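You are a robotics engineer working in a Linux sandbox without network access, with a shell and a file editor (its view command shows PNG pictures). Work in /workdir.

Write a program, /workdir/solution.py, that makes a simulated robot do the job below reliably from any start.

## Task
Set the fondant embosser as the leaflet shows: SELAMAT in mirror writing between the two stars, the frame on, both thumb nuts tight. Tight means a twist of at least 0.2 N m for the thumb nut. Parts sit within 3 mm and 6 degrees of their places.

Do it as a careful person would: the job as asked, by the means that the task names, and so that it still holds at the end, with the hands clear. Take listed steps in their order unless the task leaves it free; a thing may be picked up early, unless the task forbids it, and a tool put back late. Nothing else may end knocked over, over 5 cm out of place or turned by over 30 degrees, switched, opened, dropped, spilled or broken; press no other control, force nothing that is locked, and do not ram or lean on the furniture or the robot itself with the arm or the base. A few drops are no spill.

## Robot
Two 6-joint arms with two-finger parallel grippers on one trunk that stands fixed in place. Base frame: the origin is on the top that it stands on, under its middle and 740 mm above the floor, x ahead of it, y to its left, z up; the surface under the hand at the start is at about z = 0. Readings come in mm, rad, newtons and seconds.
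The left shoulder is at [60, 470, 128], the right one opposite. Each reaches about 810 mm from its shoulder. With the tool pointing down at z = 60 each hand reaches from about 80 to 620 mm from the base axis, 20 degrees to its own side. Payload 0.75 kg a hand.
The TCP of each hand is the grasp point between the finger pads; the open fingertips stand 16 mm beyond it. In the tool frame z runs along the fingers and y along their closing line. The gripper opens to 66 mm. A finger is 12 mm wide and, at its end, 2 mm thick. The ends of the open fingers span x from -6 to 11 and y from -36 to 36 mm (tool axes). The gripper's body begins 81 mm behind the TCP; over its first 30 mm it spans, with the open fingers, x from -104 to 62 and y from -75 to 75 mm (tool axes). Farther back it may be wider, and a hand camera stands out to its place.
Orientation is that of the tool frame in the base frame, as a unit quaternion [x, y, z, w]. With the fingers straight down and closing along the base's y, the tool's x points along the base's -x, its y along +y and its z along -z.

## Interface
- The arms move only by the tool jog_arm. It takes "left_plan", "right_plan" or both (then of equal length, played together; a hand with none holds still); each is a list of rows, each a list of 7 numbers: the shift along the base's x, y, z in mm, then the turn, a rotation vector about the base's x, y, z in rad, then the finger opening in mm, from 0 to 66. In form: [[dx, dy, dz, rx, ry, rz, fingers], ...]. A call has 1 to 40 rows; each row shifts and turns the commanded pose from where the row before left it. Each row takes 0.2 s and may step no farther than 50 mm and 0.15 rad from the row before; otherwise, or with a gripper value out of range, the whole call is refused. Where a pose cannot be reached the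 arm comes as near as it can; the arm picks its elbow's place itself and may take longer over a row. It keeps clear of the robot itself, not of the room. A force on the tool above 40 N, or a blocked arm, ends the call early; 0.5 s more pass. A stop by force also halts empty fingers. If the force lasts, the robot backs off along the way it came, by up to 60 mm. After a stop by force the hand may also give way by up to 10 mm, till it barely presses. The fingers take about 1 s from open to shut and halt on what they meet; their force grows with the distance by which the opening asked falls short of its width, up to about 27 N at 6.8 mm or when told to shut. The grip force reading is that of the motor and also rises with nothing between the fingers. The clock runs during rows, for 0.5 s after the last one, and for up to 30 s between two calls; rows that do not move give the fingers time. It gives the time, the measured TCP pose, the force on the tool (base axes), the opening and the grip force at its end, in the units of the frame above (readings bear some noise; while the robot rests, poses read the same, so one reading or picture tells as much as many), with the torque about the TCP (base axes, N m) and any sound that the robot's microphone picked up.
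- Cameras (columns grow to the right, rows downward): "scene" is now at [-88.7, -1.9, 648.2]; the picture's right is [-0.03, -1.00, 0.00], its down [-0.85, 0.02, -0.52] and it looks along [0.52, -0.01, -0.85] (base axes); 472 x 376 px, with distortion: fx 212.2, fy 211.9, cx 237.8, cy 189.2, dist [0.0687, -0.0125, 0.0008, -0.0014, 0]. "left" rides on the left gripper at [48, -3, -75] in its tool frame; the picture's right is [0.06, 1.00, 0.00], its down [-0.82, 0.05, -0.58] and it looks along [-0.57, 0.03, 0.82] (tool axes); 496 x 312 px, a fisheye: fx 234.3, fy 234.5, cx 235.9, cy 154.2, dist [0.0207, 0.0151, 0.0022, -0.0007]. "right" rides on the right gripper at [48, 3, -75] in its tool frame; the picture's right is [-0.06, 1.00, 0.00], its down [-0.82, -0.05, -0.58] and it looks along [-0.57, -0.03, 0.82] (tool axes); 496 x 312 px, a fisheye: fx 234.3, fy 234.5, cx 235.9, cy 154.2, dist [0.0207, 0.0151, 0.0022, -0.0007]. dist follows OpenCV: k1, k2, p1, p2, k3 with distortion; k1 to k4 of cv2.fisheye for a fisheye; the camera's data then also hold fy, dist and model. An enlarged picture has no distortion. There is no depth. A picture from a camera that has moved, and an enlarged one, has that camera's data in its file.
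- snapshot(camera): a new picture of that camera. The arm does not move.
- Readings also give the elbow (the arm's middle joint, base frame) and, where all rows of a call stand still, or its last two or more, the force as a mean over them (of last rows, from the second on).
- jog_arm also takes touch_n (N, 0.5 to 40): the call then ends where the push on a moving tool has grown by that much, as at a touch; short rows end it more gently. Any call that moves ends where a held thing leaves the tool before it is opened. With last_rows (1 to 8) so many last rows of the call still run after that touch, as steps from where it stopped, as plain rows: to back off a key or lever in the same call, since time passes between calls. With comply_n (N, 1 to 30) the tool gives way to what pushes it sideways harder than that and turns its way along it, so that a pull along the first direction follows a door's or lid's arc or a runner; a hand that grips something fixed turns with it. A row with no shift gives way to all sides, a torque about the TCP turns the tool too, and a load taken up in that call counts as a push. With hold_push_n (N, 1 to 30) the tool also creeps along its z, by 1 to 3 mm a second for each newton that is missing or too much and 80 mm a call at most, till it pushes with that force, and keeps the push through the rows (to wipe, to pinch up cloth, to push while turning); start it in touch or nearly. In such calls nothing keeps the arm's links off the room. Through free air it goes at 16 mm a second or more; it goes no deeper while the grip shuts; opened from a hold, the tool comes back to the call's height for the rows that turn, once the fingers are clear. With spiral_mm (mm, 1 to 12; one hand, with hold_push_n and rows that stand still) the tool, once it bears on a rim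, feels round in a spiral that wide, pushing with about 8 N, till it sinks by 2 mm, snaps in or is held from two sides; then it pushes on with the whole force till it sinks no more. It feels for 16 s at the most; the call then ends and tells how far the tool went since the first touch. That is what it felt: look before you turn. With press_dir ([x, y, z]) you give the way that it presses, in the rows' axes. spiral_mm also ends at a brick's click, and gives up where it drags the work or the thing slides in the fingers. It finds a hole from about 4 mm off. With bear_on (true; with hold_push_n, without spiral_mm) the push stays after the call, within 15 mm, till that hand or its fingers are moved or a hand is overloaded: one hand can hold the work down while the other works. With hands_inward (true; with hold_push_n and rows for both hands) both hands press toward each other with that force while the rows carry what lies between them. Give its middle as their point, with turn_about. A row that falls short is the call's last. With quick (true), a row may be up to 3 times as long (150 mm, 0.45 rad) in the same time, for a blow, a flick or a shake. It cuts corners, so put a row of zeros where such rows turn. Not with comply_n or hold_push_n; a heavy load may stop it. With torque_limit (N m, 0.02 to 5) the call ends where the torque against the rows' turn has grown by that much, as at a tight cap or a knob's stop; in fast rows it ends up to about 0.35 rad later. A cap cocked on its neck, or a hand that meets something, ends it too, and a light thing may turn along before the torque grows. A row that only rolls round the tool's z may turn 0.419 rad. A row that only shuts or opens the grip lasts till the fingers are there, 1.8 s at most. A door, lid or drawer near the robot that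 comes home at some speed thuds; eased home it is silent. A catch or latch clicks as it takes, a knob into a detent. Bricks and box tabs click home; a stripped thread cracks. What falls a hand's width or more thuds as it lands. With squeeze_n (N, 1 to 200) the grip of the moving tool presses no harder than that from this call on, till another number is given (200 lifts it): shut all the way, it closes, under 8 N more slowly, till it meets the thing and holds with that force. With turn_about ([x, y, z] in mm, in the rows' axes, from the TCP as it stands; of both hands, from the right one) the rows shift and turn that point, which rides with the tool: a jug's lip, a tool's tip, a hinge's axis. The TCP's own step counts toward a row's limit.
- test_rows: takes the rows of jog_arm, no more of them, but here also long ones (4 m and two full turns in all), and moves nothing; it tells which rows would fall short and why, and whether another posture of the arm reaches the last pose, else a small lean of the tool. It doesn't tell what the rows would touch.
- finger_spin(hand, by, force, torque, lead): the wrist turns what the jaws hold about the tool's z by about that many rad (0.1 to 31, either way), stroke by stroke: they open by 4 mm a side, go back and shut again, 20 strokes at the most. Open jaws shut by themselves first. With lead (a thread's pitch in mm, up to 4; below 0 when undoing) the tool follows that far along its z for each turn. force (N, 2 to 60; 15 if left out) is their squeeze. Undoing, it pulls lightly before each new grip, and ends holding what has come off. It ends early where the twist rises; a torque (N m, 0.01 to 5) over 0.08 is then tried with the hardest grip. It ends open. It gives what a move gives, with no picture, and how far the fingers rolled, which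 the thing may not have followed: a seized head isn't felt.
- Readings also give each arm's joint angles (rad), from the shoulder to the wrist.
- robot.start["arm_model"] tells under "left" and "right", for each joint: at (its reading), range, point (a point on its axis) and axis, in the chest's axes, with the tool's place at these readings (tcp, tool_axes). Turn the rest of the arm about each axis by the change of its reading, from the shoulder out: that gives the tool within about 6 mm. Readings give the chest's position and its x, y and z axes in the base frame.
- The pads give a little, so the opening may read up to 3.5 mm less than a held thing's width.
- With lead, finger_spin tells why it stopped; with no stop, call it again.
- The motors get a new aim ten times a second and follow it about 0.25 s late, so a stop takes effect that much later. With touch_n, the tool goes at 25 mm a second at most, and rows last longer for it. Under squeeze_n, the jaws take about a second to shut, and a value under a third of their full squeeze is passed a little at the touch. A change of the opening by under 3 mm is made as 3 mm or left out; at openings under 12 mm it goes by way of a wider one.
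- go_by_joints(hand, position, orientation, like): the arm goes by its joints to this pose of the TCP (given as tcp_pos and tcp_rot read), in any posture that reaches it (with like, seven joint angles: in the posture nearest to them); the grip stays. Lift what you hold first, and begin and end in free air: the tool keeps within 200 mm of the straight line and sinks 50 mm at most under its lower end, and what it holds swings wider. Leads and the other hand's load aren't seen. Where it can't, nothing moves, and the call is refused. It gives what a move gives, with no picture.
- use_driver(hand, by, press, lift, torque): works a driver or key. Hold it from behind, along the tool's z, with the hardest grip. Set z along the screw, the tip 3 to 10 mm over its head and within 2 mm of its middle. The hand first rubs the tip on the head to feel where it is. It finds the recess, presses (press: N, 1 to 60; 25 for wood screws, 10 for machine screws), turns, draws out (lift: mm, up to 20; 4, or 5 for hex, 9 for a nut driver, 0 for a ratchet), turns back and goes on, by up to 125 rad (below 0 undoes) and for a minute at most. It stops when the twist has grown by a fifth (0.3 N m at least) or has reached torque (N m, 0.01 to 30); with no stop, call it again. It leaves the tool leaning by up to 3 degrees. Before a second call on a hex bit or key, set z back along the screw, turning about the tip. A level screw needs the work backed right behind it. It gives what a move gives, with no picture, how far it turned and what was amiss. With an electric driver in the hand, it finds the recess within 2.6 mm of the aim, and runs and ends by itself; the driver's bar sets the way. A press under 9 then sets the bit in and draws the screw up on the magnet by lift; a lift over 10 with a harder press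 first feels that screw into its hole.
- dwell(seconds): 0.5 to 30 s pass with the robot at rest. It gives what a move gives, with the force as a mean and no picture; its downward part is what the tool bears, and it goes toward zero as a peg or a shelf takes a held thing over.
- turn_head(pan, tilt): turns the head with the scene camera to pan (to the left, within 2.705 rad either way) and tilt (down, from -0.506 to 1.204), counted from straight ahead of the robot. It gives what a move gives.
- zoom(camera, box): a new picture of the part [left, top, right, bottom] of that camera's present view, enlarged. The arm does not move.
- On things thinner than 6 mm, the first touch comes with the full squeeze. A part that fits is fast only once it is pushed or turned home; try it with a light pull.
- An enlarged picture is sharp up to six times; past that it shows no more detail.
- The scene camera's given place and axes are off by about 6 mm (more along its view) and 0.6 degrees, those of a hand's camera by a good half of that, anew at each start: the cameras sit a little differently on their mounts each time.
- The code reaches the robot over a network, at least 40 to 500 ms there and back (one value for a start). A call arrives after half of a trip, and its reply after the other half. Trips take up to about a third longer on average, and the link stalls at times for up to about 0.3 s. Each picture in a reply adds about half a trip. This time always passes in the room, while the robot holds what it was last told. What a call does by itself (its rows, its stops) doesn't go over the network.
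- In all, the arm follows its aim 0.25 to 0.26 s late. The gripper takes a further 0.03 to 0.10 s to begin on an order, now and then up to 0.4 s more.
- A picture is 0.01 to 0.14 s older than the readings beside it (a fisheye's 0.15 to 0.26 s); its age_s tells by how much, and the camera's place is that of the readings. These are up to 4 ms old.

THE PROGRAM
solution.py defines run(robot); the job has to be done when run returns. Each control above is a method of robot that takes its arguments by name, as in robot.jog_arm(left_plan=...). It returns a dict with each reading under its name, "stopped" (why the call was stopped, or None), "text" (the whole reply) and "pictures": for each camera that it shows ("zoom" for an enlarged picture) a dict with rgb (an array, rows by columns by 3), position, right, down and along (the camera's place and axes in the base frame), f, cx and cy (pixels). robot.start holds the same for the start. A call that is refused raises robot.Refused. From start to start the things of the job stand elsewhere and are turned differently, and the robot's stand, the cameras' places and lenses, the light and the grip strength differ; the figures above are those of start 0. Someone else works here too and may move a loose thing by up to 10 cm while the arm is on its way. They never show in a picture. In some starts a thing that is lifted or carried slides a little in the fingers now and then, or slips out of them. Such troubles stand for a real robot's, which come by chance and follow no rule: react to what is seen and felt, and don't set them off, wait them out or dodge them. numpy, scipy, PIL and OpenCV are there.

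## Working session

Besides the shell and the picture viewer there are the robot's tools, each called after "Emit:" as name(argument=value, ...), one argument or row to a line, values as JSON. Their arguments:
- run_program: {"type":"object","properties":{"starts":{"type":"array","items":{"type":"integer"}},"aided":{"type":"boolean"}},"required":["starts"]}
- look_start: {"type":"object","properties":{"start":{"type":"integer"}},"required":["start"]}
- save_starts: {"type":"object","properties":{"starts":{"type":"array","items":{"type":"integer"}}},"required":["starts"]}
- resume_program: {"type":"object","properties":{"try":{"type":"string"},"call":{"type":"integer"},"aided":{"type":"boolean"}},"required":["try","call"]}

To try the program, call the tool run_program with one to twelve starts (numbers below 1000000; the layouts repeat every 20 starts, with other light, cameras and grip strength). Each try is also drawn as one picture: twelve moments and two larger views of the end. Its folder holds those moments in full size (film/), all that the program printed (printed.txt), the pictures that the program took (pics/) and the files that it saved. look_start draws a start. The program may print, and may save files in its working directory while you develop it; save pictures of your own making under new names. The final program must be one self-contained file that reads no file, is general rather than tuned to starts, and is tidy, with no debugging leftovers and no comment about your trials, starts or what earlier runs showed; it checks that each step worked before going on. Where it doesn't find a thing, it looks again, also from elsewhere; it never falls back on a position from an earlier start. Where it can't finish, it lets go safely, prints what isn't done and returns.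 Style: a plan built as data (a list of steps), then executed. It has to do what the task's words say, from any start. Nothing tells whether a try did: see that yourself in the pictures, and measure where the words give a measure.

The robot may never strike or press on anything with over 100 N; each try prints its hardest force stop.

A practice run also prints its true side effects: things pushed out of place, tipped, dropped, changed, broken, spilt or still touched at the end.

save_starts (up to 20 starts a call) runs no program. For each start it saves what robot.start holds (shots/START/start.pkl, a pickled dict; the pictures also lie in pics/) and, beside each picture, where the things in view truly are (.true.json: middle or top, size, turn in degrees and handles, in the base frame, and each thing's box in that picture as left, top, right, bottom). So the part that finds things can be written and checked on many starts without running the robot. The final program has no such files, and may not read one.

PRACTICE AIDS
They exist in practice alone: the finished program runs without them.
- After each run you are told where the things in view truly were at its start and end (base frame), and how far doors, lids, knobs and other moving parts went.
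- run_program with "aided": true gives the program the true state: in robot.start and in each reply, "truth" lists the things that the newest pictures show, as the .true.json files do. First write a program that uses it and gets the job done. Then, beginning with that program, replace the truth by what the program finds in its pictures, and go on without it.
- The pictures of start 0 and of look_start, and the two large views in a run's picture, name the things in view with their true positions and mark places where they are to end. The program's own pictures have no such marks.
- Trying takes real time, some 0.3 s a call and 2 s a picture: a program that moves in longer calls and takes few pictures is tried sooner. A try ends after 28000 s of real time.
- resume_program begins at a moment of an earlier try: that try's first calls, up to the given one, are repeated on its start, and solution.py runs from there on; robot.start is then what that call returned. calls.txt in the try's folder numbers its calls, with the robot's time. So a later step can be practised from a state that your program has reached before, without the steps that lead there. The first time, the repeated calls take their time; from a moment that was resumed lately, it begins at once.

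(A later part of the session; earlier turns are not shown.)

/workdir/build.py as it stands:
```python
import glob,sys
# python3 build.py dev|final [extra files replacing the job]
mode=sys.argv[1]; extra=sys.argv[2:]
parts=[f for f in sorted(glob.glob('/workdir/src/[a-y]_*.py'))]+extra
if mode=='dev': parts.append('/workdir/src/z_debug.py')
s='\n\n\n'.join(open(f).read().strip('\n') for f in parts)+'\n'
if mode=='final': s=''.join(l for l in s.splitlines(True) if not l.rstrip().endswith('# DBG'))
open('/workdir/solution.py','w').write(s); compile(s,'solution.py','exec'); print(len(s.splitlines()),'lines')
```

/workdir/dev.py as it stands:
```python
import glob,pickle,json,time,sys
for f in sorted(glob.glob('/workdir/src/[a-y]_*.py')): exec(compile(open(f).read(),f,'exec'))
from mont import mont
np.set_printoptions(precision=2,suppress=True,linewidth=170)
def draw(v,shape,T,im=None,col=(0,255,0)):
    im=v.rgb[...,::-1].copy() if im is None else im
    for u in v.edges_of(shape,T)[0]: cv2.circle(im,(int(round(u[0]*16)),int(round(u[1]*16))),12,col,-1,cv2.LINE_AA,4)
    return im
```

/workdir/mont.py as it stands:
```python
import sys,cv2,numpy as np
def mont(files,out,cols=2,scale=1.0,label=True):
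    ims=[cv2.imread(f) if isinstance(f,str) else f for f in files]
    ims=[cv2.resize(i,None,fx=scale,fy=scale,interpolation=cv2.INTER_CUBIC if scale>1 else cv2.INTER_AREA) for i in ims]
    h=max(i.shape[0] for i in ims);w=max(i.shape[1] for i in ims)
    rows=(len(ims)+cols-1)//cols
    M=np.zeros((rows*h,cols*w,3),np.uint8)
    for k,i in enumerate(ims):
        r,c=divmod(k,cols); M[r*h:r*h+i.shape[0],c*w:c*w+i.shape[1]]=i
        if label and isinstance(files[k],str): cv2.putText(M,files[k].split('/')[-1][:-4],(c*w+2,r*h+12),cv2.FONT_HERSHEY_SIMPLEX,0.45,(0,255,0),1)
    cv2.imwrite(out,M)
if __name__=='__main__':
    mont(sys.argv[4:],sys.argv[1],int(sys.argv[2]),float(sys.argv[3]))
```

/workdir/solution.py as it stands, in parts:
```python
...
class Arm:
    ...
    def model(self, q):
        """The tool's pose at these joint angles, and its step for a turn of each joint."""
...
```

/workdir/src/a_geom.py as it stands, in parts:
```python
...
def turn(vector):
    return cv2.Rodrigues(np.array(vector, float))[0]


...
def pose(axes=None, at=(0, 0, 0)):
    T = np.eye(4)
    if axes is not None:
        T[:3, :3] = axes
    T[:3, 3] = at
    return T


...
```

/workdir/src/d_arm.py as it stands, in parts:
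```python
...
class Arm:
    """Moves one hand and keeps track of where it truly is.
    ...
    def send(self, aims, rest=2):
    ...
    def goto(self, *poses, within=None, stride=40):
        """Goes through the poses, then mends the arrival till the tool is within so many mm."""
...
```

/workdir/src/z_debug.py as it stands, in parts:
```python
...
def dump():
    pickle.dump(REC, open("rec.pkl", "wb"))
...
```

Emit:
run_program(
  starts=[0,4],
  aided=true,
)

```text
start 0: the program ran to its end; ended at 340 s after 242 calls; force stops 0; side effects: none; picture: runs/009_start0/film.png
truly, at the start (base frame, mm): star tile middle [230.0, 268.0, 26.0], turned 48.0 degrees; letter t tile middle [239.0, -301.0, 26.0], turned 96.0 degrees; letter a tile middle [428.0, 157.0, 26.0], turned -172.0 degrees; letter m tile middle [352.0, -236.0, 26.0], turned -39.0 degrees; letter a tile middle [191.0, 4.0, 26.0], turned 34.0 degrees; letter l tile middle [188.0, -104.0, 26.0], turned 164.0 degrees; letter e tile middle [389.0, 216.0, 26.0], turned -17.0 degrees; letter s tile middle [366.0, 272.0, 26.0], turned 110.0 degrees; star tile middle [368.0, -285.0, 26.0], turned -92.0 degrees; clamp frame middle [425.0, -35.0, 28.0], turned -90.0 degrees; thumb nut middle [425.0, -245.0, 24.0], turned 180.0 degrees; thumb nut middle [425.0, -310.0, 24.0], turned 180.0 degrees; embosser bed middle [305.0, -35.0, 34.0], turned -90.0 degrees; embosser work board middle [325.0, -35.0, 12.0], turned -90.0 degrees; fondant embosser leaflet middle [642.0, -19.0, 133.0], turned -89.0 degrees
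truly, at the end (base frame, mm): star tile middle [230.0, 268.0, 26.0], turned 48.0 degrees; letter t tile middle [305.0, -83.0, 38.0], turned -90.0 degrees; letter a tile middle [428.0, 157.0, 26.0], turned -172.0 degrees; letter m tile middle [265.0, -253.0, 26.0], turned -40.0 degrees; letter a tile middle [306.0, -35.0, 38.0], turned -90.0 degrees; letter l tile middle [305.0, -59.0, 38.0], turned -90.0 degrees; letter e tile middle [389.0, 216.0, 26.0], turned -17.0 degrees; letter s tile middle [366.0, 272.0, 26.0], turned 110.0 degrees; star tile middle [305.0, -108.0, 38.0], turned -90.0 degrees; clamp frame middle [425.0, -35.0, 28.0], turned -90.0 degrees; thumb nut middle [425.0, -245.0, 24.0], turned 180.0 degrees; thumb nut middle [425.0, -310.0, 24.0], turned 180.0 degrees; embosser bed middle [305.0, -35.0, 34.0], turned -90.0 degrees; embosser work board middle [325.0, -35.0, 12.0], turned -90.0 degrees; fondant embosser leaflet middle [642.0, -19.0, 133.0], turned -89.0 degrees
calls 242 pictures 50 cpu 11

start 4: the program ran to its end; ended at 291 s after 197 calls; force stops 0; side effects: none; picture: runs/009_start4/film.png
truly, at the start (base frame, mm): star tile middle [228.0, 318.0, 26.0], turned 54.0 degrees; letter t tile middle [204.0, -140.0, 26.0], turned -124.0 degrees; letter a tile middle [387.0, 159.0, 26.0], turned 45.0 degrees; letter m tile middle [369.0, -236.0, 26.0], turned 73.0 degrees; letter a tile middle [197.0, 139.0, 26.0], turned -63.0 degrees; letter l tile middle [218.0, 37.0, 26.0], turned 28.0 degrees; letter e tile middle [308.0, 200.0, 26.0], turned 114.0 degrees; letter s tile middle [416.0, 272.0, 26.0], turned 164.0 degrees; star tile middle [403.0, -394.0, 26.0], turned 30.0 degrees; clamp frame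 middle [425.0, -35.0, 28.0], turned -90.0 degrees; thumb nut middle [420.0, -237.0, 24.0], turned 162.0 degrees; thumb nut middle [425.0, -310.0, 24.0], turned 180.0 degrees; embosser bed middle [305.0, -35.0, 34.0], turned -90.0 degrees; embosser work board middle [325.0, -35.0, 12.0], turned -90.0 degrees; fondant embosser leaflet middle [620.0, -87.0, 133.0], turned -89.0 degrees
truly, at the end (base frame, mm): star tile middle [228.0, 318.0, 26.0], turned 54.0 degrees; letter t tile middle [306.0, -83.0, 38.0], turned -90.0 degrees; letter a tile middle [387.0, 159.0, 26.0], turned 45.0 degrees; letter m tile middle [305.0, -11.0, 38.0], turned -90.0 degrees; letter a tile middle [197.0, 139.0, 26.0], turned -63.0 degrees; letter l tile middle [306.0, -59.0, 38.0], turned -90.0 degrees; letter e tile middle [308.0, 200.0, 26.0], turned 114.0 degrees; letter s tile middle [416.0, 272.0, 26.0], turned 164.0 degrees; star tile middle [306.0, -108.0, 38.0], turned -90.0 degrees; clamp frame middle [425.0, -35.0, 28.0], turned -90.0 degrees; thumb nut middle [420.0, -237.0, 24.0], turned 162.0 degrees; thumb nut middle [425.0, -310.0, 24.0], turned 180.0 degrees; embosser bed middle [305.0, -35.0, 34.0], turned -90.0 degrees; embosser work board middle [325.0, -35.0, 12.0], turned -90.0 degrees; fondant embosser leaflet middle [620.0, -87.0, 133.0], turned -89.0 degrees
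calls 197 pictures 41 cpu 9
```

```bash
cd /workdir
head -75 runs/009_start0/notes.txt
```

```text
tips right 0.85 [ 5.31  2.76  3.33 -0.01 -0.14 -0.24]
bed 4 0.81 [ 1.17 -5.19  3.06 -0.67  0.15 -0.62]
bed 6 0.81 [ 0.23  0.85 -2.18 -0.84  0.01  0.22]
bed 8 0.81 [ 0.49 -0.78 -1.73 -0.01  0.46 -0.03]
bed 11 0.79 [ 0.6  -0.06 -0.67  0.38  0.08  0.01]
tile M 14 0.74 [-0.36 -0.68  2.99  0.18  0.41 -0.1 ]
  at [-2.31 -0.6  -5.87 -0.5  -0.06 -0.12]
tile M 20 0.2 [-0.72 -2.29 -1.63 -0.19  0.43 -0.28]
  at [ 1.65 -0.56  0.3   0.31  0.19 -0.07]
width 0.0
held 25 0.5 [ 0.95  1.65  0.64 -2.39  0.06 -0.05]
bed 25 0.78 [ 0.14  0.06 -0.52  0.11  0.55  0.07]
   rel [-3.68  4.56 34.19 -1.49  1.18  0.29]
  at [-0.63 -5.51 -0.06 -0.67  0.73 -0.16]
held 31 0.55 [-0.18 -0.69 -0.75  1.13  1.73  0.32]
bed 31 0.77 [-0.15  0.05 -0.5   0.02  0.32  0.07]
   rel [-1.21 -6.53 12.99  0.41  2.4   0.18]
  at [-1.78  4.38 -1.44  0.9   0.09 -0.43]
held 37 0.5 [ 1.44  0.71  0.26  1.   -0.39  0.33]
bed 37 0.79 [-0.29  0.64 -0.13  0.06  0.22  0.09]
   rel [-0.51  6.07  6.01  1.94 -0.32 -0.06]
  at [ 2.48 -2.06 -0.52 -0.5  -0.32  0.12]
held 43 0.58 [-2.58 -0.86 -1.01 -1.19 -0.01 -0.3 ]
bed 43 0.79 [-0.25  0.01 -0.27  0.01  0.24  0.  ]
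   rel [-0.02 -3.52  5.42 -1.73 -0.32 -0.27]
  at [ 2.4   1.54  1.31  0.62 -0.38  0.03]
held 49 0.45 [-2.64 -3.64 -1.34  1.13  0.15  0.23]
bed 49 0.79 [-0.04  0.28 -0.28  0.09  0.2   0.07]
   rel [ 0.13 -1.68  5.94  1.83 -0.26  0.31]
  down 4.5 [-1.46 -1.26  3.44 -0.36 -0.36  0.33]
  down 3 [-0.39 -2.16  2.66 -0.6   0.22  0.17]
  down 1 [-3.97 -0.15 -0.56 -0.28  0.21  0.18]
  down -1 [ 1.41  0.05 -1.58 -0.2  -0.19  0.25]
  down -3 [-2.86  1.65 -2.07 -0.28 -0.12  0.17]
held 55 0.54 [ 2.2  -5.06 -1.09  0.67  3.61  0.37]
bed 55 0.8 [-0.26  0.51 -0.16 -0.03  0.18  0.03]
   rel [-0.68 -3.31 -3.02  0.29  3.46  0.53]
held 57 0.5 [ 0.62 -0.73  0.93 -0.49 -0.85 -0.17]
bed 57 0.82 [-0.3   0.17 -0.4  -0.02  0.16  0.05]
   rel [-0.81 -3.21 -3.89  0.1   2.75  0.38]
tile A 60 0.73 [-0.77  0.01  0.91 -0.05  0.17  0.35]
  at [ 2.77  0.43 -0.01  0.36 -0.26 -0.21]
tile A 66 0.73 [ 0.25 -0.17 -0.34 -0.2   0.19 -0.08]
  at [-1.97 -0.59 -2.43  0.32 -0.04  0.26]
width 24.8
held 71 0.74 [ 0.13 -2.45  2.41 -0.35 -0.17 -0.03]
bed 71 0.8 [ 0.04 -0.16 -0.49 -0.02  0.19  0.02]
   rel [ 1.29 -1.07 45.89  1.65  0.6  -0.16]
  at [-2.83  0.    0.26 -0.13 -0.08  0.81]
held 77 0.74 [ 0.43 -0.25  0.39 -0.06 -0.17 -0.01]
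bed 77 0.8 [-0.24  0.32 -0.3  -0.05  0.11  0.06]
   rel [-2.47  0.13 14.76 -0.23 -0.28  0.84]
  at [ 1.71  1.25 -0.34  0.58 -0.26  0.37]
held 83 0.73 [-0.    0.3  -0.38 -0.6   0.2  -0.2 ]
bed 83 0.81 [-0.42 -0.05 -0.38 -0.1   0.17  0.02]
   rel [ 1.6   1.5   6.17 -0.09 -0.01  0.14]
  at [-1.28 -0.76 -0.51 -0.41 -0.19  0.13]
held 89 0.73 [-0.02 -0.11 -0.11 -0.11 -0.2   0.08]
bed 89 0.81 [-0.29  0.15 -0.44 -0.07  0.08  0.04]
   rel [-1.13 -0.89  6.34 -0.51 -0.46  0.23]
  at [ 1.42  1.    1.32  0.71 -0.03 -0.24]
held 95 0.74 [-0.14 -0.19 -0.06  0.06  0.27  0.13]
bed 95 0.79 [-0.24 -0.04 -0.4  -0.03  0.11  0.03]
   rel [ 1.33  0.95  7.23  0.82  0.26 -0.12]
  down 4.5 [-1.3   0.03  4.48 -0.57 -0.01  0.02]
  down 3 [1.16 0.74 4.53 0.09 0.17 0.11]
  down 1 [0.97 0.74 3.53 0.09 0.   0.11]
  down -1 [ 0.29 -0.25 -0.47 -0.16 -0.25  0.03]
  down -3 [ 0.47 -0.14 -0.47 -0.08  0.    0.36]
held 101 0.7 [-0.07 -0.19  0.3  -1.14 -0.37 -0.37]
bed 101 0.81 [-0.22 -0.03 -0.23 -0.09  0.06  0.06]
   rel [ 0.5  -0.41  0.02 -1.27 -0.42  0.01]
held 103 0.73 [ 0.6  -0.77  0.19 -0.2   0.47 -0.05]
bed 103 0.8 [-0.23  0.39 -0.2  -0.02  0.14  0.05]
   rel [ 0.6  -0.39  0.34 -1.25  0.29 -0.03]
```

View /workdir/runs/009_start0/film.png

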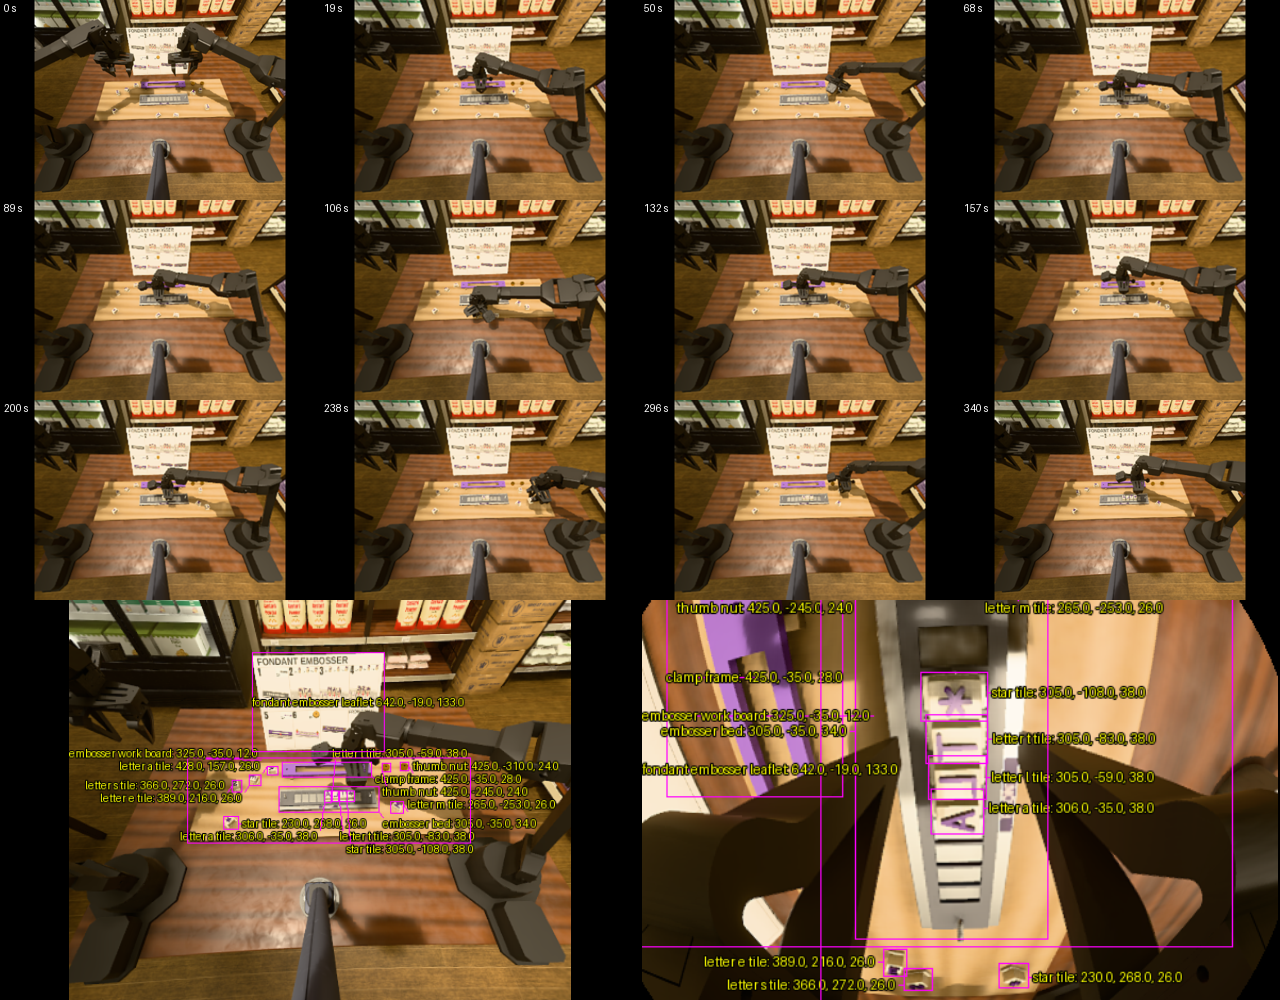

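```bash
cd /workdir && cat > tmp/t4.py <<'E'
import pickle,numpy as np,sys
np.set_printoptions(precision=1,suppress=True,linewidth=200,formatter={'float':lambda x:'%6.1f'%x})
R=pickle.load(open(sys.argv[1]+'/rec.pkl','rb')); n=0; la=None
for r in R:
    if r[0]=='call': n=r[1]
    if r[0]=='move' and r[1]=='right':
        _,s,b,g,way,aim,q,sag,L,free=r
        if int(sys.argv[2])<=n<=int(sys.argv[3]): print(n,L,'want',1e3*(g-b),'got',1e3*(q-b),'lead',1e3*(aim-q))
E
python3 tmp/t4.py runs/009_start0 72 101; python3 tmp/t4.py runs/009_start0 26 48
```

```text
72 4 want [  13.6   46.4   29.9  -24.0  -56.6   15.8] got [  16.8   38.7   44.2  -19.1  -59.6   11.8] lead [  11.9    7.7   12.5  -26.3  -25.1   22.3]
73 1 want [  -3.2    7.7  -14.3   -4.9    3.0    4.0] got [  -6.6   15.9  -27.7   -3.5   14.9    7.4] lead [   5.3   -0.5    6.0  -27.6  -21.0   19.0]
74 1 want [   3.4   -8.2   13.5   -1.3  -11.9   -3.3] got [   7.5   -8.4   11.7   -5.3  -14.3  -12.2] lead [  11.3  -44.3   27.8  -23.6  -34.7   17.9]
75 1 want [  -4.0    0.2    1.8    4.0    2.4    8.9] got [ -11.0   -3.2   11.4   13.5    0.6   16.0] lead [   8.2  -40.9   18.2  -25.1  -16.9   20.8]
76 1 want [   6.9    3.4   -9.6   -9.5    1.8   -7.1] got [  12.8   -0.7   -3.3  -11.8    1.0  -14.7] lead [  12.4    3.9   -8.1  -30.8  -16.1   18.4]
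78 1 want [  -7.3   11.3    7.2    6.5  -19.8    5.3] got [ -11.2   10.8    7.0    3.3  -29.0   10.1] lead [   6.3    4.4   12.1  -19.6  -22.9   23.6]
79 1 want [   3.9    0.6    0.2    3.2    9.2   -4.8] got [   7.2    0.7    7.2    3.1   10.0   -5.2] lead [  13.1    4.3    5.2  -19.4   -7.6   14.0]
80 1 want [  -3.2   -0.1   -7.0    0.1   -0.7    0.4] got [  -6.9    0.5   -9.1    1.4   -2.0   -4.5] lead [   6.8    3.6   -5.8  -20.7  -22.3   18.8]
81 1 want [   3.7   -0.6    2.1   -1.3    1.3    4.8] got [   7.3   -4.3    7.7   -0.9    9.2    7.6] lead [  13.2  -35.9    8.6  -27.8  -14.1   21.2]
82 1 want [  -3.6    3.7   -5.6   -0.4   -7.8   -2.7] got [  -5.8    3.2   -3.3    0.7  -20.6  -11.8] lead [   5.4    8.6  -13.7  -29.0  -17.4   20.3]
84 1 want [   0.9   -9.1   13.0    0.9   -5.2    3.0] got [   8.5   -6.4   10.4    0.1   -2.3   16.9] lead [   7.8  -38.1    9.0  -20.1  -20.3   16.4]
85 1 want [  -7.5   -2.7    2.6    0.9   -2.9  -13.9] got [ -16.4   -8.3   12.5    6.0   -9.3  -27.0] lead [   6.7  -32.6   -0.9  -25.2  -13.8   19.6]
86 1 want [   8.9    5.5   -9.9   -5.1    6.5   13.2] got [  13.3   12.0  -24.0  -16.0   19.9   18.8] lead [  12.3    5.0   -6.8  -22.4  -11.3   24.0]
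87 1 want [  -4.4   -6.4   14.1   10.9  -13.5   -5.6] got [ -10.8   -7.5   19.8   19.8  -21.4   -9.2] lead [   8.7  -38.0    7.6  -23.3  -19.4   17.6]
88 1 want [   6.4    1.0   -5.7   -9.0    7.9    3.6] got [  10.4    0.4   -2.9  -15.7   10.4    7.4] lead [  14.7    6.7  -15.3  -24.6   -5.9   23.8]
90 1 want [  -6.1    2.1   -2.5   12.1   -3.3   -6.0] got [  -8.5    5.7  -11.3   17.1  -13.0  -12.9] lead [   7.0    3.0   -6.4  -21.6  -12.2   20.7]
91 1 want [   2.3   -3.6    8.8   -5.0    9.7    7.0] got [   7.0  -11.4   21.7   -9.5   18.8   11.7] lead [  12.4  -33.2    0.7  -25.1   -5.3   26.0]
92 1 want [  -4.6    7.7  -12.9    4.5   -9.1   -4.7] got [  -7.9    8.7  -16.0   12.1  -12.3   -4.9] lead [   5.7    9.8  -16.2  -24.7  -18.1   16.2]
93 1 want [   3.2   -1.0    3.1   -7.6    3.2    0.2] got [   7.7   -5.3    8.7  -16.4    9.0    0.5] lead [  11.2  -29.9   -1.9  -23.9   -7.8   15.9]
94 1 want [  -4.5    4.3   -5.6    8.8   -5.8   -0.3] got [  -8.1    0.7   -3.6   14.8  -15.2   -1.9] lead [   4.9   17.8  -24.0  -21.9  -14.4   17.5]
96 1 want [   6.2    5.8   -0.6  -11.7    4.9    7.9] got [  10.5    9.6   -7.3  -17.1   16.3   13.5] lead [  10.6   14.0  -17.3  -24.5   -9.8   20.2]
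97 1 want [  -4.3   -2.1    8.9    5.3  -15.4   -5.7] got [  -6.9    0.4   -0.8    8.9   -8.0  -11.4] lead [   7.5  -28.7    5.8  -25.4  -21.8   21.5]
98 1 want [   2.6   -0.2   12.7   -3.5  -12.7    5.6] got [   1.3   -0.1    3.8   -2.7   -5.1    2.2] lead [  16.2  -28.7    5.0  -30.7  -22.0   29.3]
99 1 want [   1.3    2.3   11.8   -0.9  -12.9    3.4] got [   2.6    1.7   11.1   -6.3  -11.2    6.0] lead [  13.6   18.5   -3.2  -24.4  -16.1   23.2]
100 1 want [  -1.3    3.1    3.6    5.5   -6.9   -2.7] got [  -2.1    1.2   -2.2    4.9    1.9   -9.4] lead [   5.7   19.6    1.8  -21.3  -23.2   22.6]
26 3 want [  -7.6  -20.0  104.8   -5.7 -117.4   -3.1] got [ -10.6  -13.9   95.9   -0.9 -116.6  -14.4] lead [   3.5  -43.8   21.7  -25.6  -32.0   15.9]
27 1 want [   3.0   -6.1    8.9   -4.9   -0.7   11.2] got [   6.3   -5.5    6.6   -5.4   -2.1   17.7] lead [  10.3  -44.4   23.9  -25.1  -30.6   19.5]
28 1 want [  -3.2   -0.6    2.3    0.5    1.3   -6.5] got [ -10.2   -6.9   12.9    7.7    2.7  -12.5] lead [   7.3  -38.1   13.3  -24.2  -16.0   15.5]
29 1 want [   7.0    6.3  -10.6   -7.2   -1.4    6.0] got [  10.8   12.3  -22.4  -15.2   -9.0    8.2] lead [  13.4   -0.2    5.1  -24.2  -24.4   23.3]
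30 1 want [  -3.9   -6.0   11.8    8.0    7.6   -2.2] got [ -10.1  -13.1   24.1   14.0   18.7   -7.0] lead [   9.6  -37.1   12.8  -22.2  -19.6   18.0]
32 1 want [  21.5   18.7  -11.8  -43.0  -20.1   36.1] got [  24.7   16.1   -8.7  -48.3  -35.7   37.6] lead [  16.5    9.4  -10.3  -24.9  -19.9   26.5]
33 1 want [  -3.1    2.5   -3.1    5.3   15.6   -1.5] got [  -4.4    2.6   -4.3    5.5   23.1   -6.3] lead [   7.8    9.3   -9.2  -17.2  -11.4   21.3]
34 1 want [   1.3   -0.1    1.2   -0.2   -7.5    4.8] got [   4.0    3.8    2.0    6.9  -10.1   10.5] lead [  15.0    5.4   10.0  -24.3  -24.8   25.6]
35 1 want [  -2.8   -3.9   -0.9   -7.1    2.6   -5.7] got [  -4.8  -12.7    1.7   -8.1    5.2   -9.5] lead [   7.0  -25.8  -12.6  -24.2  -11.3   19.4]
36 1 want [   2.0    8.9   -2.6    1.0   -2.6    3.8] got [   5.8   12.2   -3.3    9.3  -18.3   13.1] lead [  13.2   14.8  -12.0  -24.5  -11.6   20.1]
38 1 want [  -1.7    6.6  -15.9  -10.5   41.9   -0.9] got [  -4.5    5.5   -5.3  -20.4   54.7   -3.2] lead [   5.9   16.0  -22.6  -22.6   -8.4   12.4]
39 1 want [   2.7    1.1  -10.6    9.9  -12.8    2.3] got [   8.0    5.9  -18.2   15.0  -19.7    3.9] lead [  10.6   11.3  -15.0  -19.8  -17.4   20.8]
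40 1 want [  -5.3   -4.7    7.6   -5.2    7.0   -1.5] got [ -11.3   -5.6   10.9   -6.3   13.5   -9.6] lead [   6.6  -31.9    1.8  -26.7   -7.9   18.9]
41 1 want [   6.0    0.9   -3.3    1.1   -6.5    8.0] got [  10.5    1.3   -2.0    7.4  -14.3   18.4] lead [  12.1   11.7  -19.5  -25.0  -16.2   18.6]
42 1 want [  -4.5   -0.4   -1.3   -6.3    7.8  -10.3] got [  -7.2    1.4   -2.5  -15.4   12.4  -12.8] lead [   4.8    9.9  -18.2  -23.9   -4.8   11.0]
44 1 want [  -5.1   -9.3   14.5   19.7  -29.9  -14.3] got [  -7.1   -9.9   20.4   26.0  -39.5  -18.7] lead [   6.8  -31.3   -4.1  -22.3  -11.2   15.4]
45 1 want [   2.0    0.6   -5.9   -6.4    9.6    4.4] got [   6.5    6.6  -21.4  -15.2   23.6   12.3] lead [  12.3    6.7   -8.5  -21.5   -9.1   17.5]
46 1 want [  -4.5   -6.1   15.5    8.8  -13.9   -7.9] got [ -10.0   -5.0   14.1   18.7  -14.7  -15.4] lead [   7.8  -38.4   12.9  -23.3  -24.3   15.0]
47 1 want [   5.5   -1.1    1.4   -9.8    0.8    7.5] got [   7.8   -4.1    4.5  -11.3    7.0   11.1] lead [  15.5  -35.5    9.8  -29.9  -14.5   21.4]
48 1 want [  -2.3    3.0   -3.1    1.4   -6.2   -3.6] got [  -4.7    1.6   -4.8    0.6  -15.9   -6.3] lead [   7.9    9.9   -8.6  -21.1  -20.9   14.0]
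```

```bash
cd /workdir && cat > tmp/p2.py <<'E'
def down(yaw): return turn(yaw*Z)@np.diag([-1.,1,-1])
def run(robot):
    A={h:Arm(robot,h) for h in('left','right')}
    A['left'].goto(pose(down(0),(300,380,300)))
    a=A['right']; a.opening=38.; rng=np.random.default_rng(1); out=[]
    a.goto(pose(down(-np.pi/2),(305,-40,130))); q0=a.q.copy()
    W=np.array([3.5,22,10,2.5,6,3.5])/1e3
    def dither(c,amps): return [c+W*m*(-1)**k for k,m in enumerate(amps)]+[c]
    a.send(dither(a.aim-np.array([0,.015,0,0,0,0]),np.linspace(2,.4,14))); sag=a.aim-a.q
    shapes={'s1':[1],'s3':[1/3,2/3,1],'s8':np.arange(1,9)/8,'e4':[.55,.82,.95,1],'e8':[.35,.6,.76,.86,.92,.96,.985,1]}
    for name in list(shapes)+['d8','d12']:
        for k in range(22):
            g=q0+rng.uniform(-5,5,6)/1e3; b=a.q; way=np.sign(g-b); a0=a.aim
            if name in shapes: aim=g+sag+way*W; a.send([a0+(aim-a0)*t for t in shapes[name]])
            else: a.send(dither(g+sag,np.linspace(1.5,.5,int(name[1:]))))
            q1=a.q
            if k%4==0: a.send([],rest=3)
            out.append((name,b,g,a0,a.aim,q1,a.q))
    pickle.dump(out,open('out.pkl','wb'))
E
python3 build.py dev tmp/p2.py
```

```text
689 lines
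```

Emit:
run_program(
  starts=[0,1],
)

```text
start 0: the program ran to its end; ended at 425 s after 199 calls; force stops 0; side effects: none; picture: runs/010_start0/film.png
truly, at the start (base frame, mm): star tile middle [230.0, 268.0, 26.0], turned 48.0 degrees; letter t tile middle [239.0, -301.0, 26.0], turned 96.0 degrees; letter a tile middle [428.0, 157.0, 26.0], turned -172.0 degrees; letter m tile middle [352.0, -236.0, 26.0], turned -39.0 degrees; letter a tile middle [191.0, 4.0, 26.0], turned 34.0 degrees; letter l tile middle [188.0, -104.0, 26.0], turned 164.0 degrees; letter e tile middle [389.0, 216.0, 26.0], turned -17.0 degrees; letter s tile middle [366.0, 272.0, 26.0], turned 110.0 degrees; star tile middle [368.0, -285.0, 26.0], turned -92.0 degrees; clamp frame middle [425.0, -35.0, 28.0], turned -90.0 degrees; thumb nut middle [425.0, -245.0, 24.0], turned 180.0 degrees; thumb nut middle [425.0, -310.0, 24.0], turned 180.0 degrees; embosser bed middle [305.0, -35.0, 34.0], turned -90.0 degrees; embosser work board middle [325.0, -35.0, 12.0], turned -90.0 degrees; fondant embosser leaflet middle [642.0, -19.0, 133.0], turned -89.0 degrees
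truly, at the end (base frame, mm): star tile middle [230.0, 268.0, 26.0], turned 48.0 degrees; letter t tile middle [239.0, -301.0, 26.0], turned 96.0 degrees; letter a tile middle [428.0, 157.0, 26.0], turned -172.0 degrees; letter m tile middle [352.0, -236.0, 26.0], turned -39.0 degrees; letter a tile middle [191.0, 4.0, 26.0], turned 34.0 degrees; letter l tile middle [188.0, -104.0, 26.0], turned 164.0 degrees; letter e tile middle [389.0, 216.0, 26.0], turned -17.0 degrees; letter s tile middle [366.0, 272.0, 26.0], turned 110.0 degrees; star tile middle [368.0, -285.0, 26.0], turned -92.0 degrees; clamp frame middle [425.0, -35.0, 28.0], turned -90.0 degrees; thumb nut middle [425.0, -245.0, 24.0], turned 180.0 degrees; thumb nut middle [425.0, -310.0, 24.0], turned 180.0 degrees; embosser bed middle [305.0, -35.0, 34.0], turned -90.0 degrees; embosser work board middle [325.0, -35.0, 12.0], turned -90.0 degrees; fondant embosser leaflet middle [642.0, -19.0, 133.0], turned -89.0 degrees
calls 199 pictures 0 cpu 1

start 1: the program ran to its end; ended at 457 s after 199 calls; force stops 0; side effects: none; picture: runs/010_start1/film.png
truly, at the start (base frame, mm): star tile middle [178.0, 211.0, 26.0], turned -96.0 degrees; letter t tile middle [176.0, -262.0, 26.0], turned -118.0 degrees; letter a tile middle [334.0, 158.0, 26.0], turned -106.0 degrees; letter m tile middle [304.0, -245.0, 26.0], turned -121.0 degrees; letter a tile middle [233.0, 325.0, 26.0], turned -60.0 degrees; letter l tile middle [228.0, -113.0, 26.0], turned 15.0 degrees; letter e tile middle [372.0, 317.0, 26.0], turned 139.0 degrees; letter s tile middle [422.0, 186.0, 26.0], turned -11.0 degrees; star tile middle [329.0, -350.0, 26.0], turned 13.0 degrees; clamp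 frame middle [425.0, -35.0, 28.0], turned -90.0 degrees; thumb nut middle [425.0, -245.0, 24.0], turned 180.0 degrees; thumb nut middle [425.0, -310.0, 24.0], turned 180.0 degrees; embosser bed middle [305.0, -35.0, 34.0], turned -90.0 degrees; embosser work board middle [325.0, -35.0, 12.0], turned -90.0 degrees; fondant embosser leaflet middle [615.0, 90.0, 133.0], turned -91.0 degrees
truly, at the end (base frame, mm): star tile middle [178.0, 211.0, 26.0], turned -96.0 degrees; letter t tile middle [176.0, -262.0, 26.0], turned -118.0 degrees; letter a tile middle [334.0, 158.0, 26.0], turned -106.0 degrees; letter m tile middle [304.0, -245.0, 26.0], turned -121.0 degrees; letter a tile middle [233.0, 325.0, 26.0], turned -60.0 degrees; letter l tile middle [228.0, -113.0, 26.0], turned 15.0 degrees; letter e tile middle [372.0, 317.0, 26.0], turned 139.0 degrees; letter s tile middle [422.0, 186.0, 26.0], turned -11.0 degrees; star tile middle [329.0, -350.0, 26.0], turned 13.0 degrees; clamp frame middle [425.0, -35.0, 28.0], turned -90.0 degrees; thumb nut middle [425.0, -245.0, 24.0], turned 180.0 degrees; thumb nut middle [425.0, -310.0, 24.0], turned 180.0 degrees; embosser bed middle [305.0, -35.0, 34.0], turned -90.0 degrees; embosser work board middle [325.0, -35.0, 12.0], turned -90.0 degrees; fondant embosser leaflet middle [615.0, 90.0, 133.0], turned -91.0 degrees
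calls 199 pictures 0 cpu 1
```

```bash
cd /workdir && cat > tmp/t5.py <<'E'
import pickle,numpy as np,sys
np.set_printoptions(precision=1,suppress=True,linewidth=200,formatter={'float':lambda x:'%5.1f'%x})
for d in sys.argv[1:]:
    O=pickle.load(open(d+'/out.pkl','rb'))
    for name in dict.fromkeys(o[0] for o in O):
        b,g,a0,a,q1,q=[np.array([o[k] for o in O if o[0]==name][1:])*1e3 for k in range(1,7)]
        way=np.sign(g-b); lead=a-q1; c=[];w=[];sd=[]
        for j in range(6):
            A=np.c_[np.ones(len(b)),way[:,j]]; x=np.linalg.lstsq(A,lead[:,j],rcond=None)[0]; c.append(x[0]); w.append(x[1]); sd.append(np.std(lead[:,j]-A@x))
        print('%4s'%name,'c',np.array(c),'w',np.array(w),'sd',np.array(sd),'creep',np.abs(q-q1).max(0))
E
python3 tmp/t5.py runs/010_start0 runs/010_start1
```

```text
  s1 c [ -6.8 -20.0  15.0  20.5 -29.7  -9.2] w [  2.7  21.2   8.5   0.8   3.0   2.2] sd [  1.5   4.3   8.0   2.1   5.0   3.5] creep [  0.7   1.7   2.5   0.0   0.8   0.7]
  s3 c [ -8.2 -22.8  21.1  22.5 -31.2 -10.2] w [  2.3  21.5   4.2   1.5   2.9   1.2] sd [  1.5   3.2   5.3   1.4   3.7   2.2] creep [  0.9   0.5   0.5   1.9   1.0   1.1]
  s8 c [ -8.7 -22.7  21.9  22.9 -31.4 -11.9] w [  1.5  20.9   2.7   0.8   2.9   1.2] sd [  1.5   2.8   5.5   2.5   3.6   2.3] creep [  0.0   0.0   0.3   0.0   0.3   0.0]
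  e4 c [ -9.0 -23.0  18.9  21.8 -28.1 -13.7] w [  2.7  20.8   5.2   1.9   3.4   2.0] sd [  1.9   2.3   5.1   2.1   4.3   2.9] creep [  0.0   0.1   0.5   0.0   0.6   0.0]
  e8 c [ -8.5 -24.5  23.6  22.5 -29.9 -12.9] w [  2.2  19.7   1.9   1.4   1.4   1.7] sd [  1.3   2.9   3.8   2.1   4.2   3.0] creep [  0.0   0.0   0.0   0.0   0.0   0.0]
  d8 c [ -9.7 -13.7  24.8  23.0 -29.1 -14.7] w [ -0.6  13.7  -2.4  -0.0  -0.3   0.4] sd [  2.0   2.6   5.0   1.5   3.0   3.6] creep [  0.0   0.0   0.0   0.0   0.0   0.0]
 d12 c [ -8.5 -14.5  27.5  23.1 -28.8 -17.0] w [  0.3  14.5  -4.9   0.0   0.4  -0.5] sd [  1.7   4.3   6.8   1.3   4.2   2.5] creep [  0.0   0.0   0.0   0.0   0.0   0.0]
  s1 c [-10.4  -9.4   1.7  24.2 -22.9 -11.9] w [  3.1  21.6   7.8   1.4   1.7   2.0] sd [  1.4   2.9   4.2   2.1   4.2   2.1] creep [  0.0   0.0   0.3   0.0   0.3   0.0]
  s3 c [-10.2  -9.3   1.6  24.0 -23.1 -11.0] w [  2.9  21.1   5.9   1.1   2.4   1.5] sd [  1.3   2.4   3.5   2.0   3.9   2.1] creep [  0.1   0.3   0.6   0.0   0.2   0.1]
  s8 c [ -8.9 -10.4   3.0  21.0 -23.5 -12.1] w [  2.8  20.9   5.8   1.5   0.9   2.2] sd [  1.7   2.6   3.8   1.9   3.6   1.6] creep [  0.0   0.0   0.0   0.0   0.0   0.0]
  e4 c [ -8.3 -10.2   1.3  20.3 -21.5 -13.3] w [  2.8  21.3   6.6   1.0   2.5   2.1] sd [  1.2   2.3   4.6   1.7   3.7   2.3] creep [  0.0   0.0   0.3   0.0   0.3   0.0]
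  e8 c [ -9.3 -12.2   5.5  19.8 -24.6 -13.6] w [  2.8  20.2   4.9   1.2   1.8   3.0] sd [  1.1   2.4   3.9   1.9   3.2   2.7] creep [  0.0   0.0   0.0   0.0   0.0   0.0]
  d8 c [ -9.0  -8.1   4.4  18.5 -23.4 -12.9] w [ -0.1   8.1   1.2   0.5   0.2   1.6] sd [  1.4   2.5   3.7   1.2   3.6   1.8] creep [  0.0   0.0   0.0   0.0   0.0   0.0]
 d12 c [ -9.5  -9.6   8.2  19.1 -24.6 -13.8] w [  0.2   9.6   2.1   0.2  -0.5   0.7] sd [  1.6   3.1   3.8   1.4   3.1   2.7] creep [  0.0   0.0   0.0   0.0   0.0   0.0]
```

```bash
cd /workdir && cat > tmp/t6.py <<'E'
import sys; sys.path.insert(0,'/workdir')
from dev import *
class R: start=pickle.load(open('shots/0/start.pkl','rb'))
arm=Arm(R,'right')
for d in sys.argv[1:]:
    O=pickle.load(open(d+'/out.pkl','rb')); E=[]
    for name in dict.fromkeys(o[0] for o in O):
        b,g,a0,a,q1,q=[np.array([o[k] for o in O if o[0]==name][1:])*1e3 for k in range(1,7)]
        way=np.sign(g-b); lead=a-q1; e=[]
        for j in range(6):
            A=np.c_[np.ones(len(b)),way[:,j]]; x=np.linalg.lstsq(A,lead[:,j],rcond=None)[0]; e.append(lead[:,j]-A@x)
        e=np.array(e).T; E.append(e); Jm=arm.model(g[0]/1e3)[1]; c=e@Jm.T/1e3
        print(name,'cart sd',c.std(0)*[1,1,1,57,57,57],'autocorr',np.array([np.corrcoef(e[1:,j],e[:-1,j])[0,1] for j in range(6)]))
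    E=np.vstack(E); print(np.corrcoef(E.T))
O=pickle.load(open(sys.argv[-1]+'/out.pkl','rb'))
np.set_printoptions(formatter={'float':lambda x:'%6.1f'%x})
for o in [o for o in O if o[0]=='s8'][:14]: print('daim',1e3*(o[4]-o[3]),'dq',1e3*(o[5]-o[1]),'lead',1e3*(o[4]-o[5]))
O=pickle.load(open('runs/007_start0/out.pkl','rb')); print(type(O),len(O), O[0] if isinstance(O,list) else list(O)[:10])
E
python3 tmp/t6.py runs/010_start0 runs/010_start1 | cut -c1-220; sed -n '/^def run/,$p' runs/007_start0/solution.py
```

```text
s1 cart sd [0.76 1.3  1.86 0.32 0.14 0.18] autocorr [ 0.3   0.29  0.5  -0.37  0.22  0.17]
s3 cart sd [0.79 0.83 1.51 0.23 0.14 0.15] autocorr [ 0.33 -0.15 -0.13 -0.01 -0.24  0.06]
s8 cart sd [0.75 0.99 2.09 0.29 0.2  0.15] autocorr [-0.06 -0.3  -0.34  0.42 -0.3  -0.08]
e4 cart sd [0.67 0.68 0.93 0.18 0.1  0.16] autocorr [ 0.02 -0.12 -0.19 -0.23 -0.37  0.06]
e8 cart sd [0.68 0.63 1.31 0.26 0.15 0.14] autocorr [ 0.06  0.08 -0.11  0.06 -0.2   0.13]
d8 cart sd [0.87 1.04 1.93 0.22 0.15 0.15] autocorr [ 0.17 -0.2  -0.08  0.17 -0.2   0.01]
d12 cart sd [1.   1.08 2.91 0.27 0.15 0.11] autocorr [ 0.25  0.16  0.11  0.07 -0.32  0.12]
[[ 1.    0.13 -0.16 -0.32  0.18  0.44]
 [ 0.13  1.   -0.36 -0.17  0.34  0.05]
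 [-0.16 -0.36  1.    0.02 -0.7   0.  ]
 [-0.32 -0.17  0.02  1.   -0.09 -0.15]
 [ 0.18  0.34 -0.7  -0.09  1.    0.03]
 [ 0.44  0.05  0.   -0.15  0.03  1.  ]]
s1 cart sd [0.56 0.62 1.07 0.16 0.12 0.09] autocorr [ 0.43  0.33 -0.01 -0.12 -0.09 -0.04]
s3 cart sd [0.4  0.61 0.9  0.18 0.15 0.14] autocorr [-0.01 -0.45  0.36 -0.04 -0.09  0.02]
s8 cart sd [0.8  0.56 1.29 0.2  0.14 0.12] autocorr [ 0.18 -0.26 -0.04 -0.18  0.05  0.08]
e4 cart sd [0.45 0.68 1.38 0.18 0.15 0.13] autocorr [ 0.12 -0.03 -0.32 -0.12 -0.06 -0.22]
e8 cart sd [0.54 0.84 1.11 0.23 0.15 0.15] autocorr [ 0.27  0.13 -0.09 -0.28 -0.09 -0.12]
d8 cart sd [0.62 0.62 1.44 0.15 0.13 0.11] autocorr [ 0.11 -0.42 -0.1   0.17 -0.13 -0.32]
d12 cart sd [0.77 0.61 1.79 0.2  0.15 0.15] autocorr [ 0.03 -0.12  0.24 -0.12  0.32 -0.05]
[[ 1.   -0.06  0.03 -0.46 -0.09  0.29]
 [-0.06  1.   -0.43  0.02  0.39 -0.1 ]
 [ 0.03 -0.43  1.    0.05 -0.71 -0.01]
 [-0.46  0.02  0.05  1.   -0.   -0.35]
 [-0.09  0.39 -0.71 -0.    1.   -0.06]
 [ 0.29 -0.1  -0.01 -0.35 -0.06  1.  ]]
daim [   6.1  -47.5   -3.7    0.8    4.4   10.2] dq [   4.8   -6.5  -11.3    3.5   14.9    4.1] lead [  -6.9  -30.5   -0.2   24.9  -25.5   -6.9]
daim [ -13.9   47.2   22.5   -5.9  -15.3   -2.6] dq [  -9.2    3.4   15.9   -4.0  -18.3    0.0] lead [ -11.7   13.4    6.4   23.1  -22.5   -9.5]
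daim [  14.9    2.4  -22.2   -7.6   12.5    0.1] dq [   9.0    8.4  -15.1   -2.1   13.8    0.5] lead [  -5.8    7.4   -0.7   17.5  -23.8   -9.9]
daim [ -10.0  -44.1   19.2   11.9   -8.8    8.2] dq [  -0.9   -9.1   11.3    2.9   -7.1   10.2] lead [ -14.8  -27.6    7.1   26.6  -25.5  -11.9]
daim [   7.4   44.8  -18.7  -12.8   -7.2   -6.5] dq [  -1.0    6.2   -9.7   -3.4   -8.0   -3.4] lead [  -6.4   11.0   -1.8   17.1  -24.7  -15.0]
daim [  -0.2    2.5   21.9   12.3   12.0   -8.0] dq [   0.9   -0.9   19.2    9.2   -0.2   -8.4] lead [  -7.6   14.4    0.8   20.2  -12.5  -14.6]
daim [ -10.7  -48.0  -17.9   -7.6    3.6   11.1] dq [  -6.1   -1.2  -10.4   -8.3   11.7    3.1] lead [ -12.2  -32.3   -6.8   21.0  -20.6   -6.5]
daim [  13.9   -0.9   22.8   -4.4  -12.4   -0.2] dq [   6.0   -4.8    5.9   -1.5   -6.8    3.4] lead [  -4.2  -28.4   10.1   18.0  -26.3  -10.1]
daim [  -3.5   41.9  -24.4   13.9   14.6    0.2] dq [   1.3    2.6   -5.8   10.8    4.3    0.1] lead [  -9.0   10.9   -8.5   21.1  -15.9  -10.0]
daim [ -12.6  -46.0   -1.9  -13.1    3.3  -12.8] dq [  -9.5   -4.9   -9.5  -12.6    7.3   -8.5] lead [ -12.1  -30.2   -0.8   20.6  -19.9  -14.3]
daim [  10.0   44.1   24.3   -0.9  -21.2    7.8] dq [   3.5    5.3   17.4   -1.4  -20.1    4.3] lead [  -5.6    8.5    6.1   21.1  -21.0  -10.8]
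daim [  -0.9    5.2  -18.3    7.2   14.1    7.4] dq [   1.1    7.4  -10.4    4.6   18.5    8.9] lead [  -7.7    6.4   -1.9   23.7  -25.4  -12.2]
daim [   4.7  -48.5   20.0    5.6  -13.1   -9.0] dq [   3.5   -8.1    6.1    6.3  -12.3   -5.5] lead [  -6.5  -34.0   12.0   23.1  -26.1  -15.7]
daim [ -12.5    1.2  -23.1   -8.1   15.0    6.1] dq [  -7.4   -1.0  -10.5   -7.2   15.6    1.5] lead [ -11.6  -31.8   -0.6   22.2  -26.7  -11.1]
<class 'list'> 349 (-1, 4.8, array([   1.0,    0.4,    1.4,   -0.0,    1.3,   -0.6]), array([   1.0,    0.4,    1.4,    0.0,    1.3,   -0.6]), array([   1.0,    0.4,    1.4,    0.0,    1.3,   -0.6]), [1.4, 0.7, 1.8])
def run(robot):
    R=Rob(robot); h='right'; K=Kin(robot.start,h)
    R.step('left',[0,200,50])
    C=R.T(h); out=[]
    def to(T,n=None,still=0):
        nonlocal C
        d=T[:3,3]-C[:3,3]; w=Rot.from_matrix(T[:3,:3]@C[:3,:3].T).as_rotvec()
        R.step(h,d,w,still=still); C=T.copy()
    T=pose(down(np.pi/2),[305,-80,100]); to(T)
    q=K.ik(T,np.array(R.last[h+'_joint angles'])[J])
    def rec(j): out.append((j,R.last['time'],q.copy(),K.ik(R.T(h),q),np.array(R.last[h+'_joint angles'])[J],R.last[h+'_contact_force']))
    rec(-1)
    for j in range(6):
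        for sg,n in ((1,12),(-1,24),(1,12)):
            for k in range(n):
                q[j]+=sg*(0.003 if j<3 else 0.005); to(K.fk(q)); rec(j)
    rng=np.random.default_rng(0); q0=q.copy()
    for k in range(60):
        q=q0+rng.uniform(-1,1,6)*0.04; to(K.fk(q)); rec(6)
    pickle.dump(out,open('out.pkl','wb'))
```

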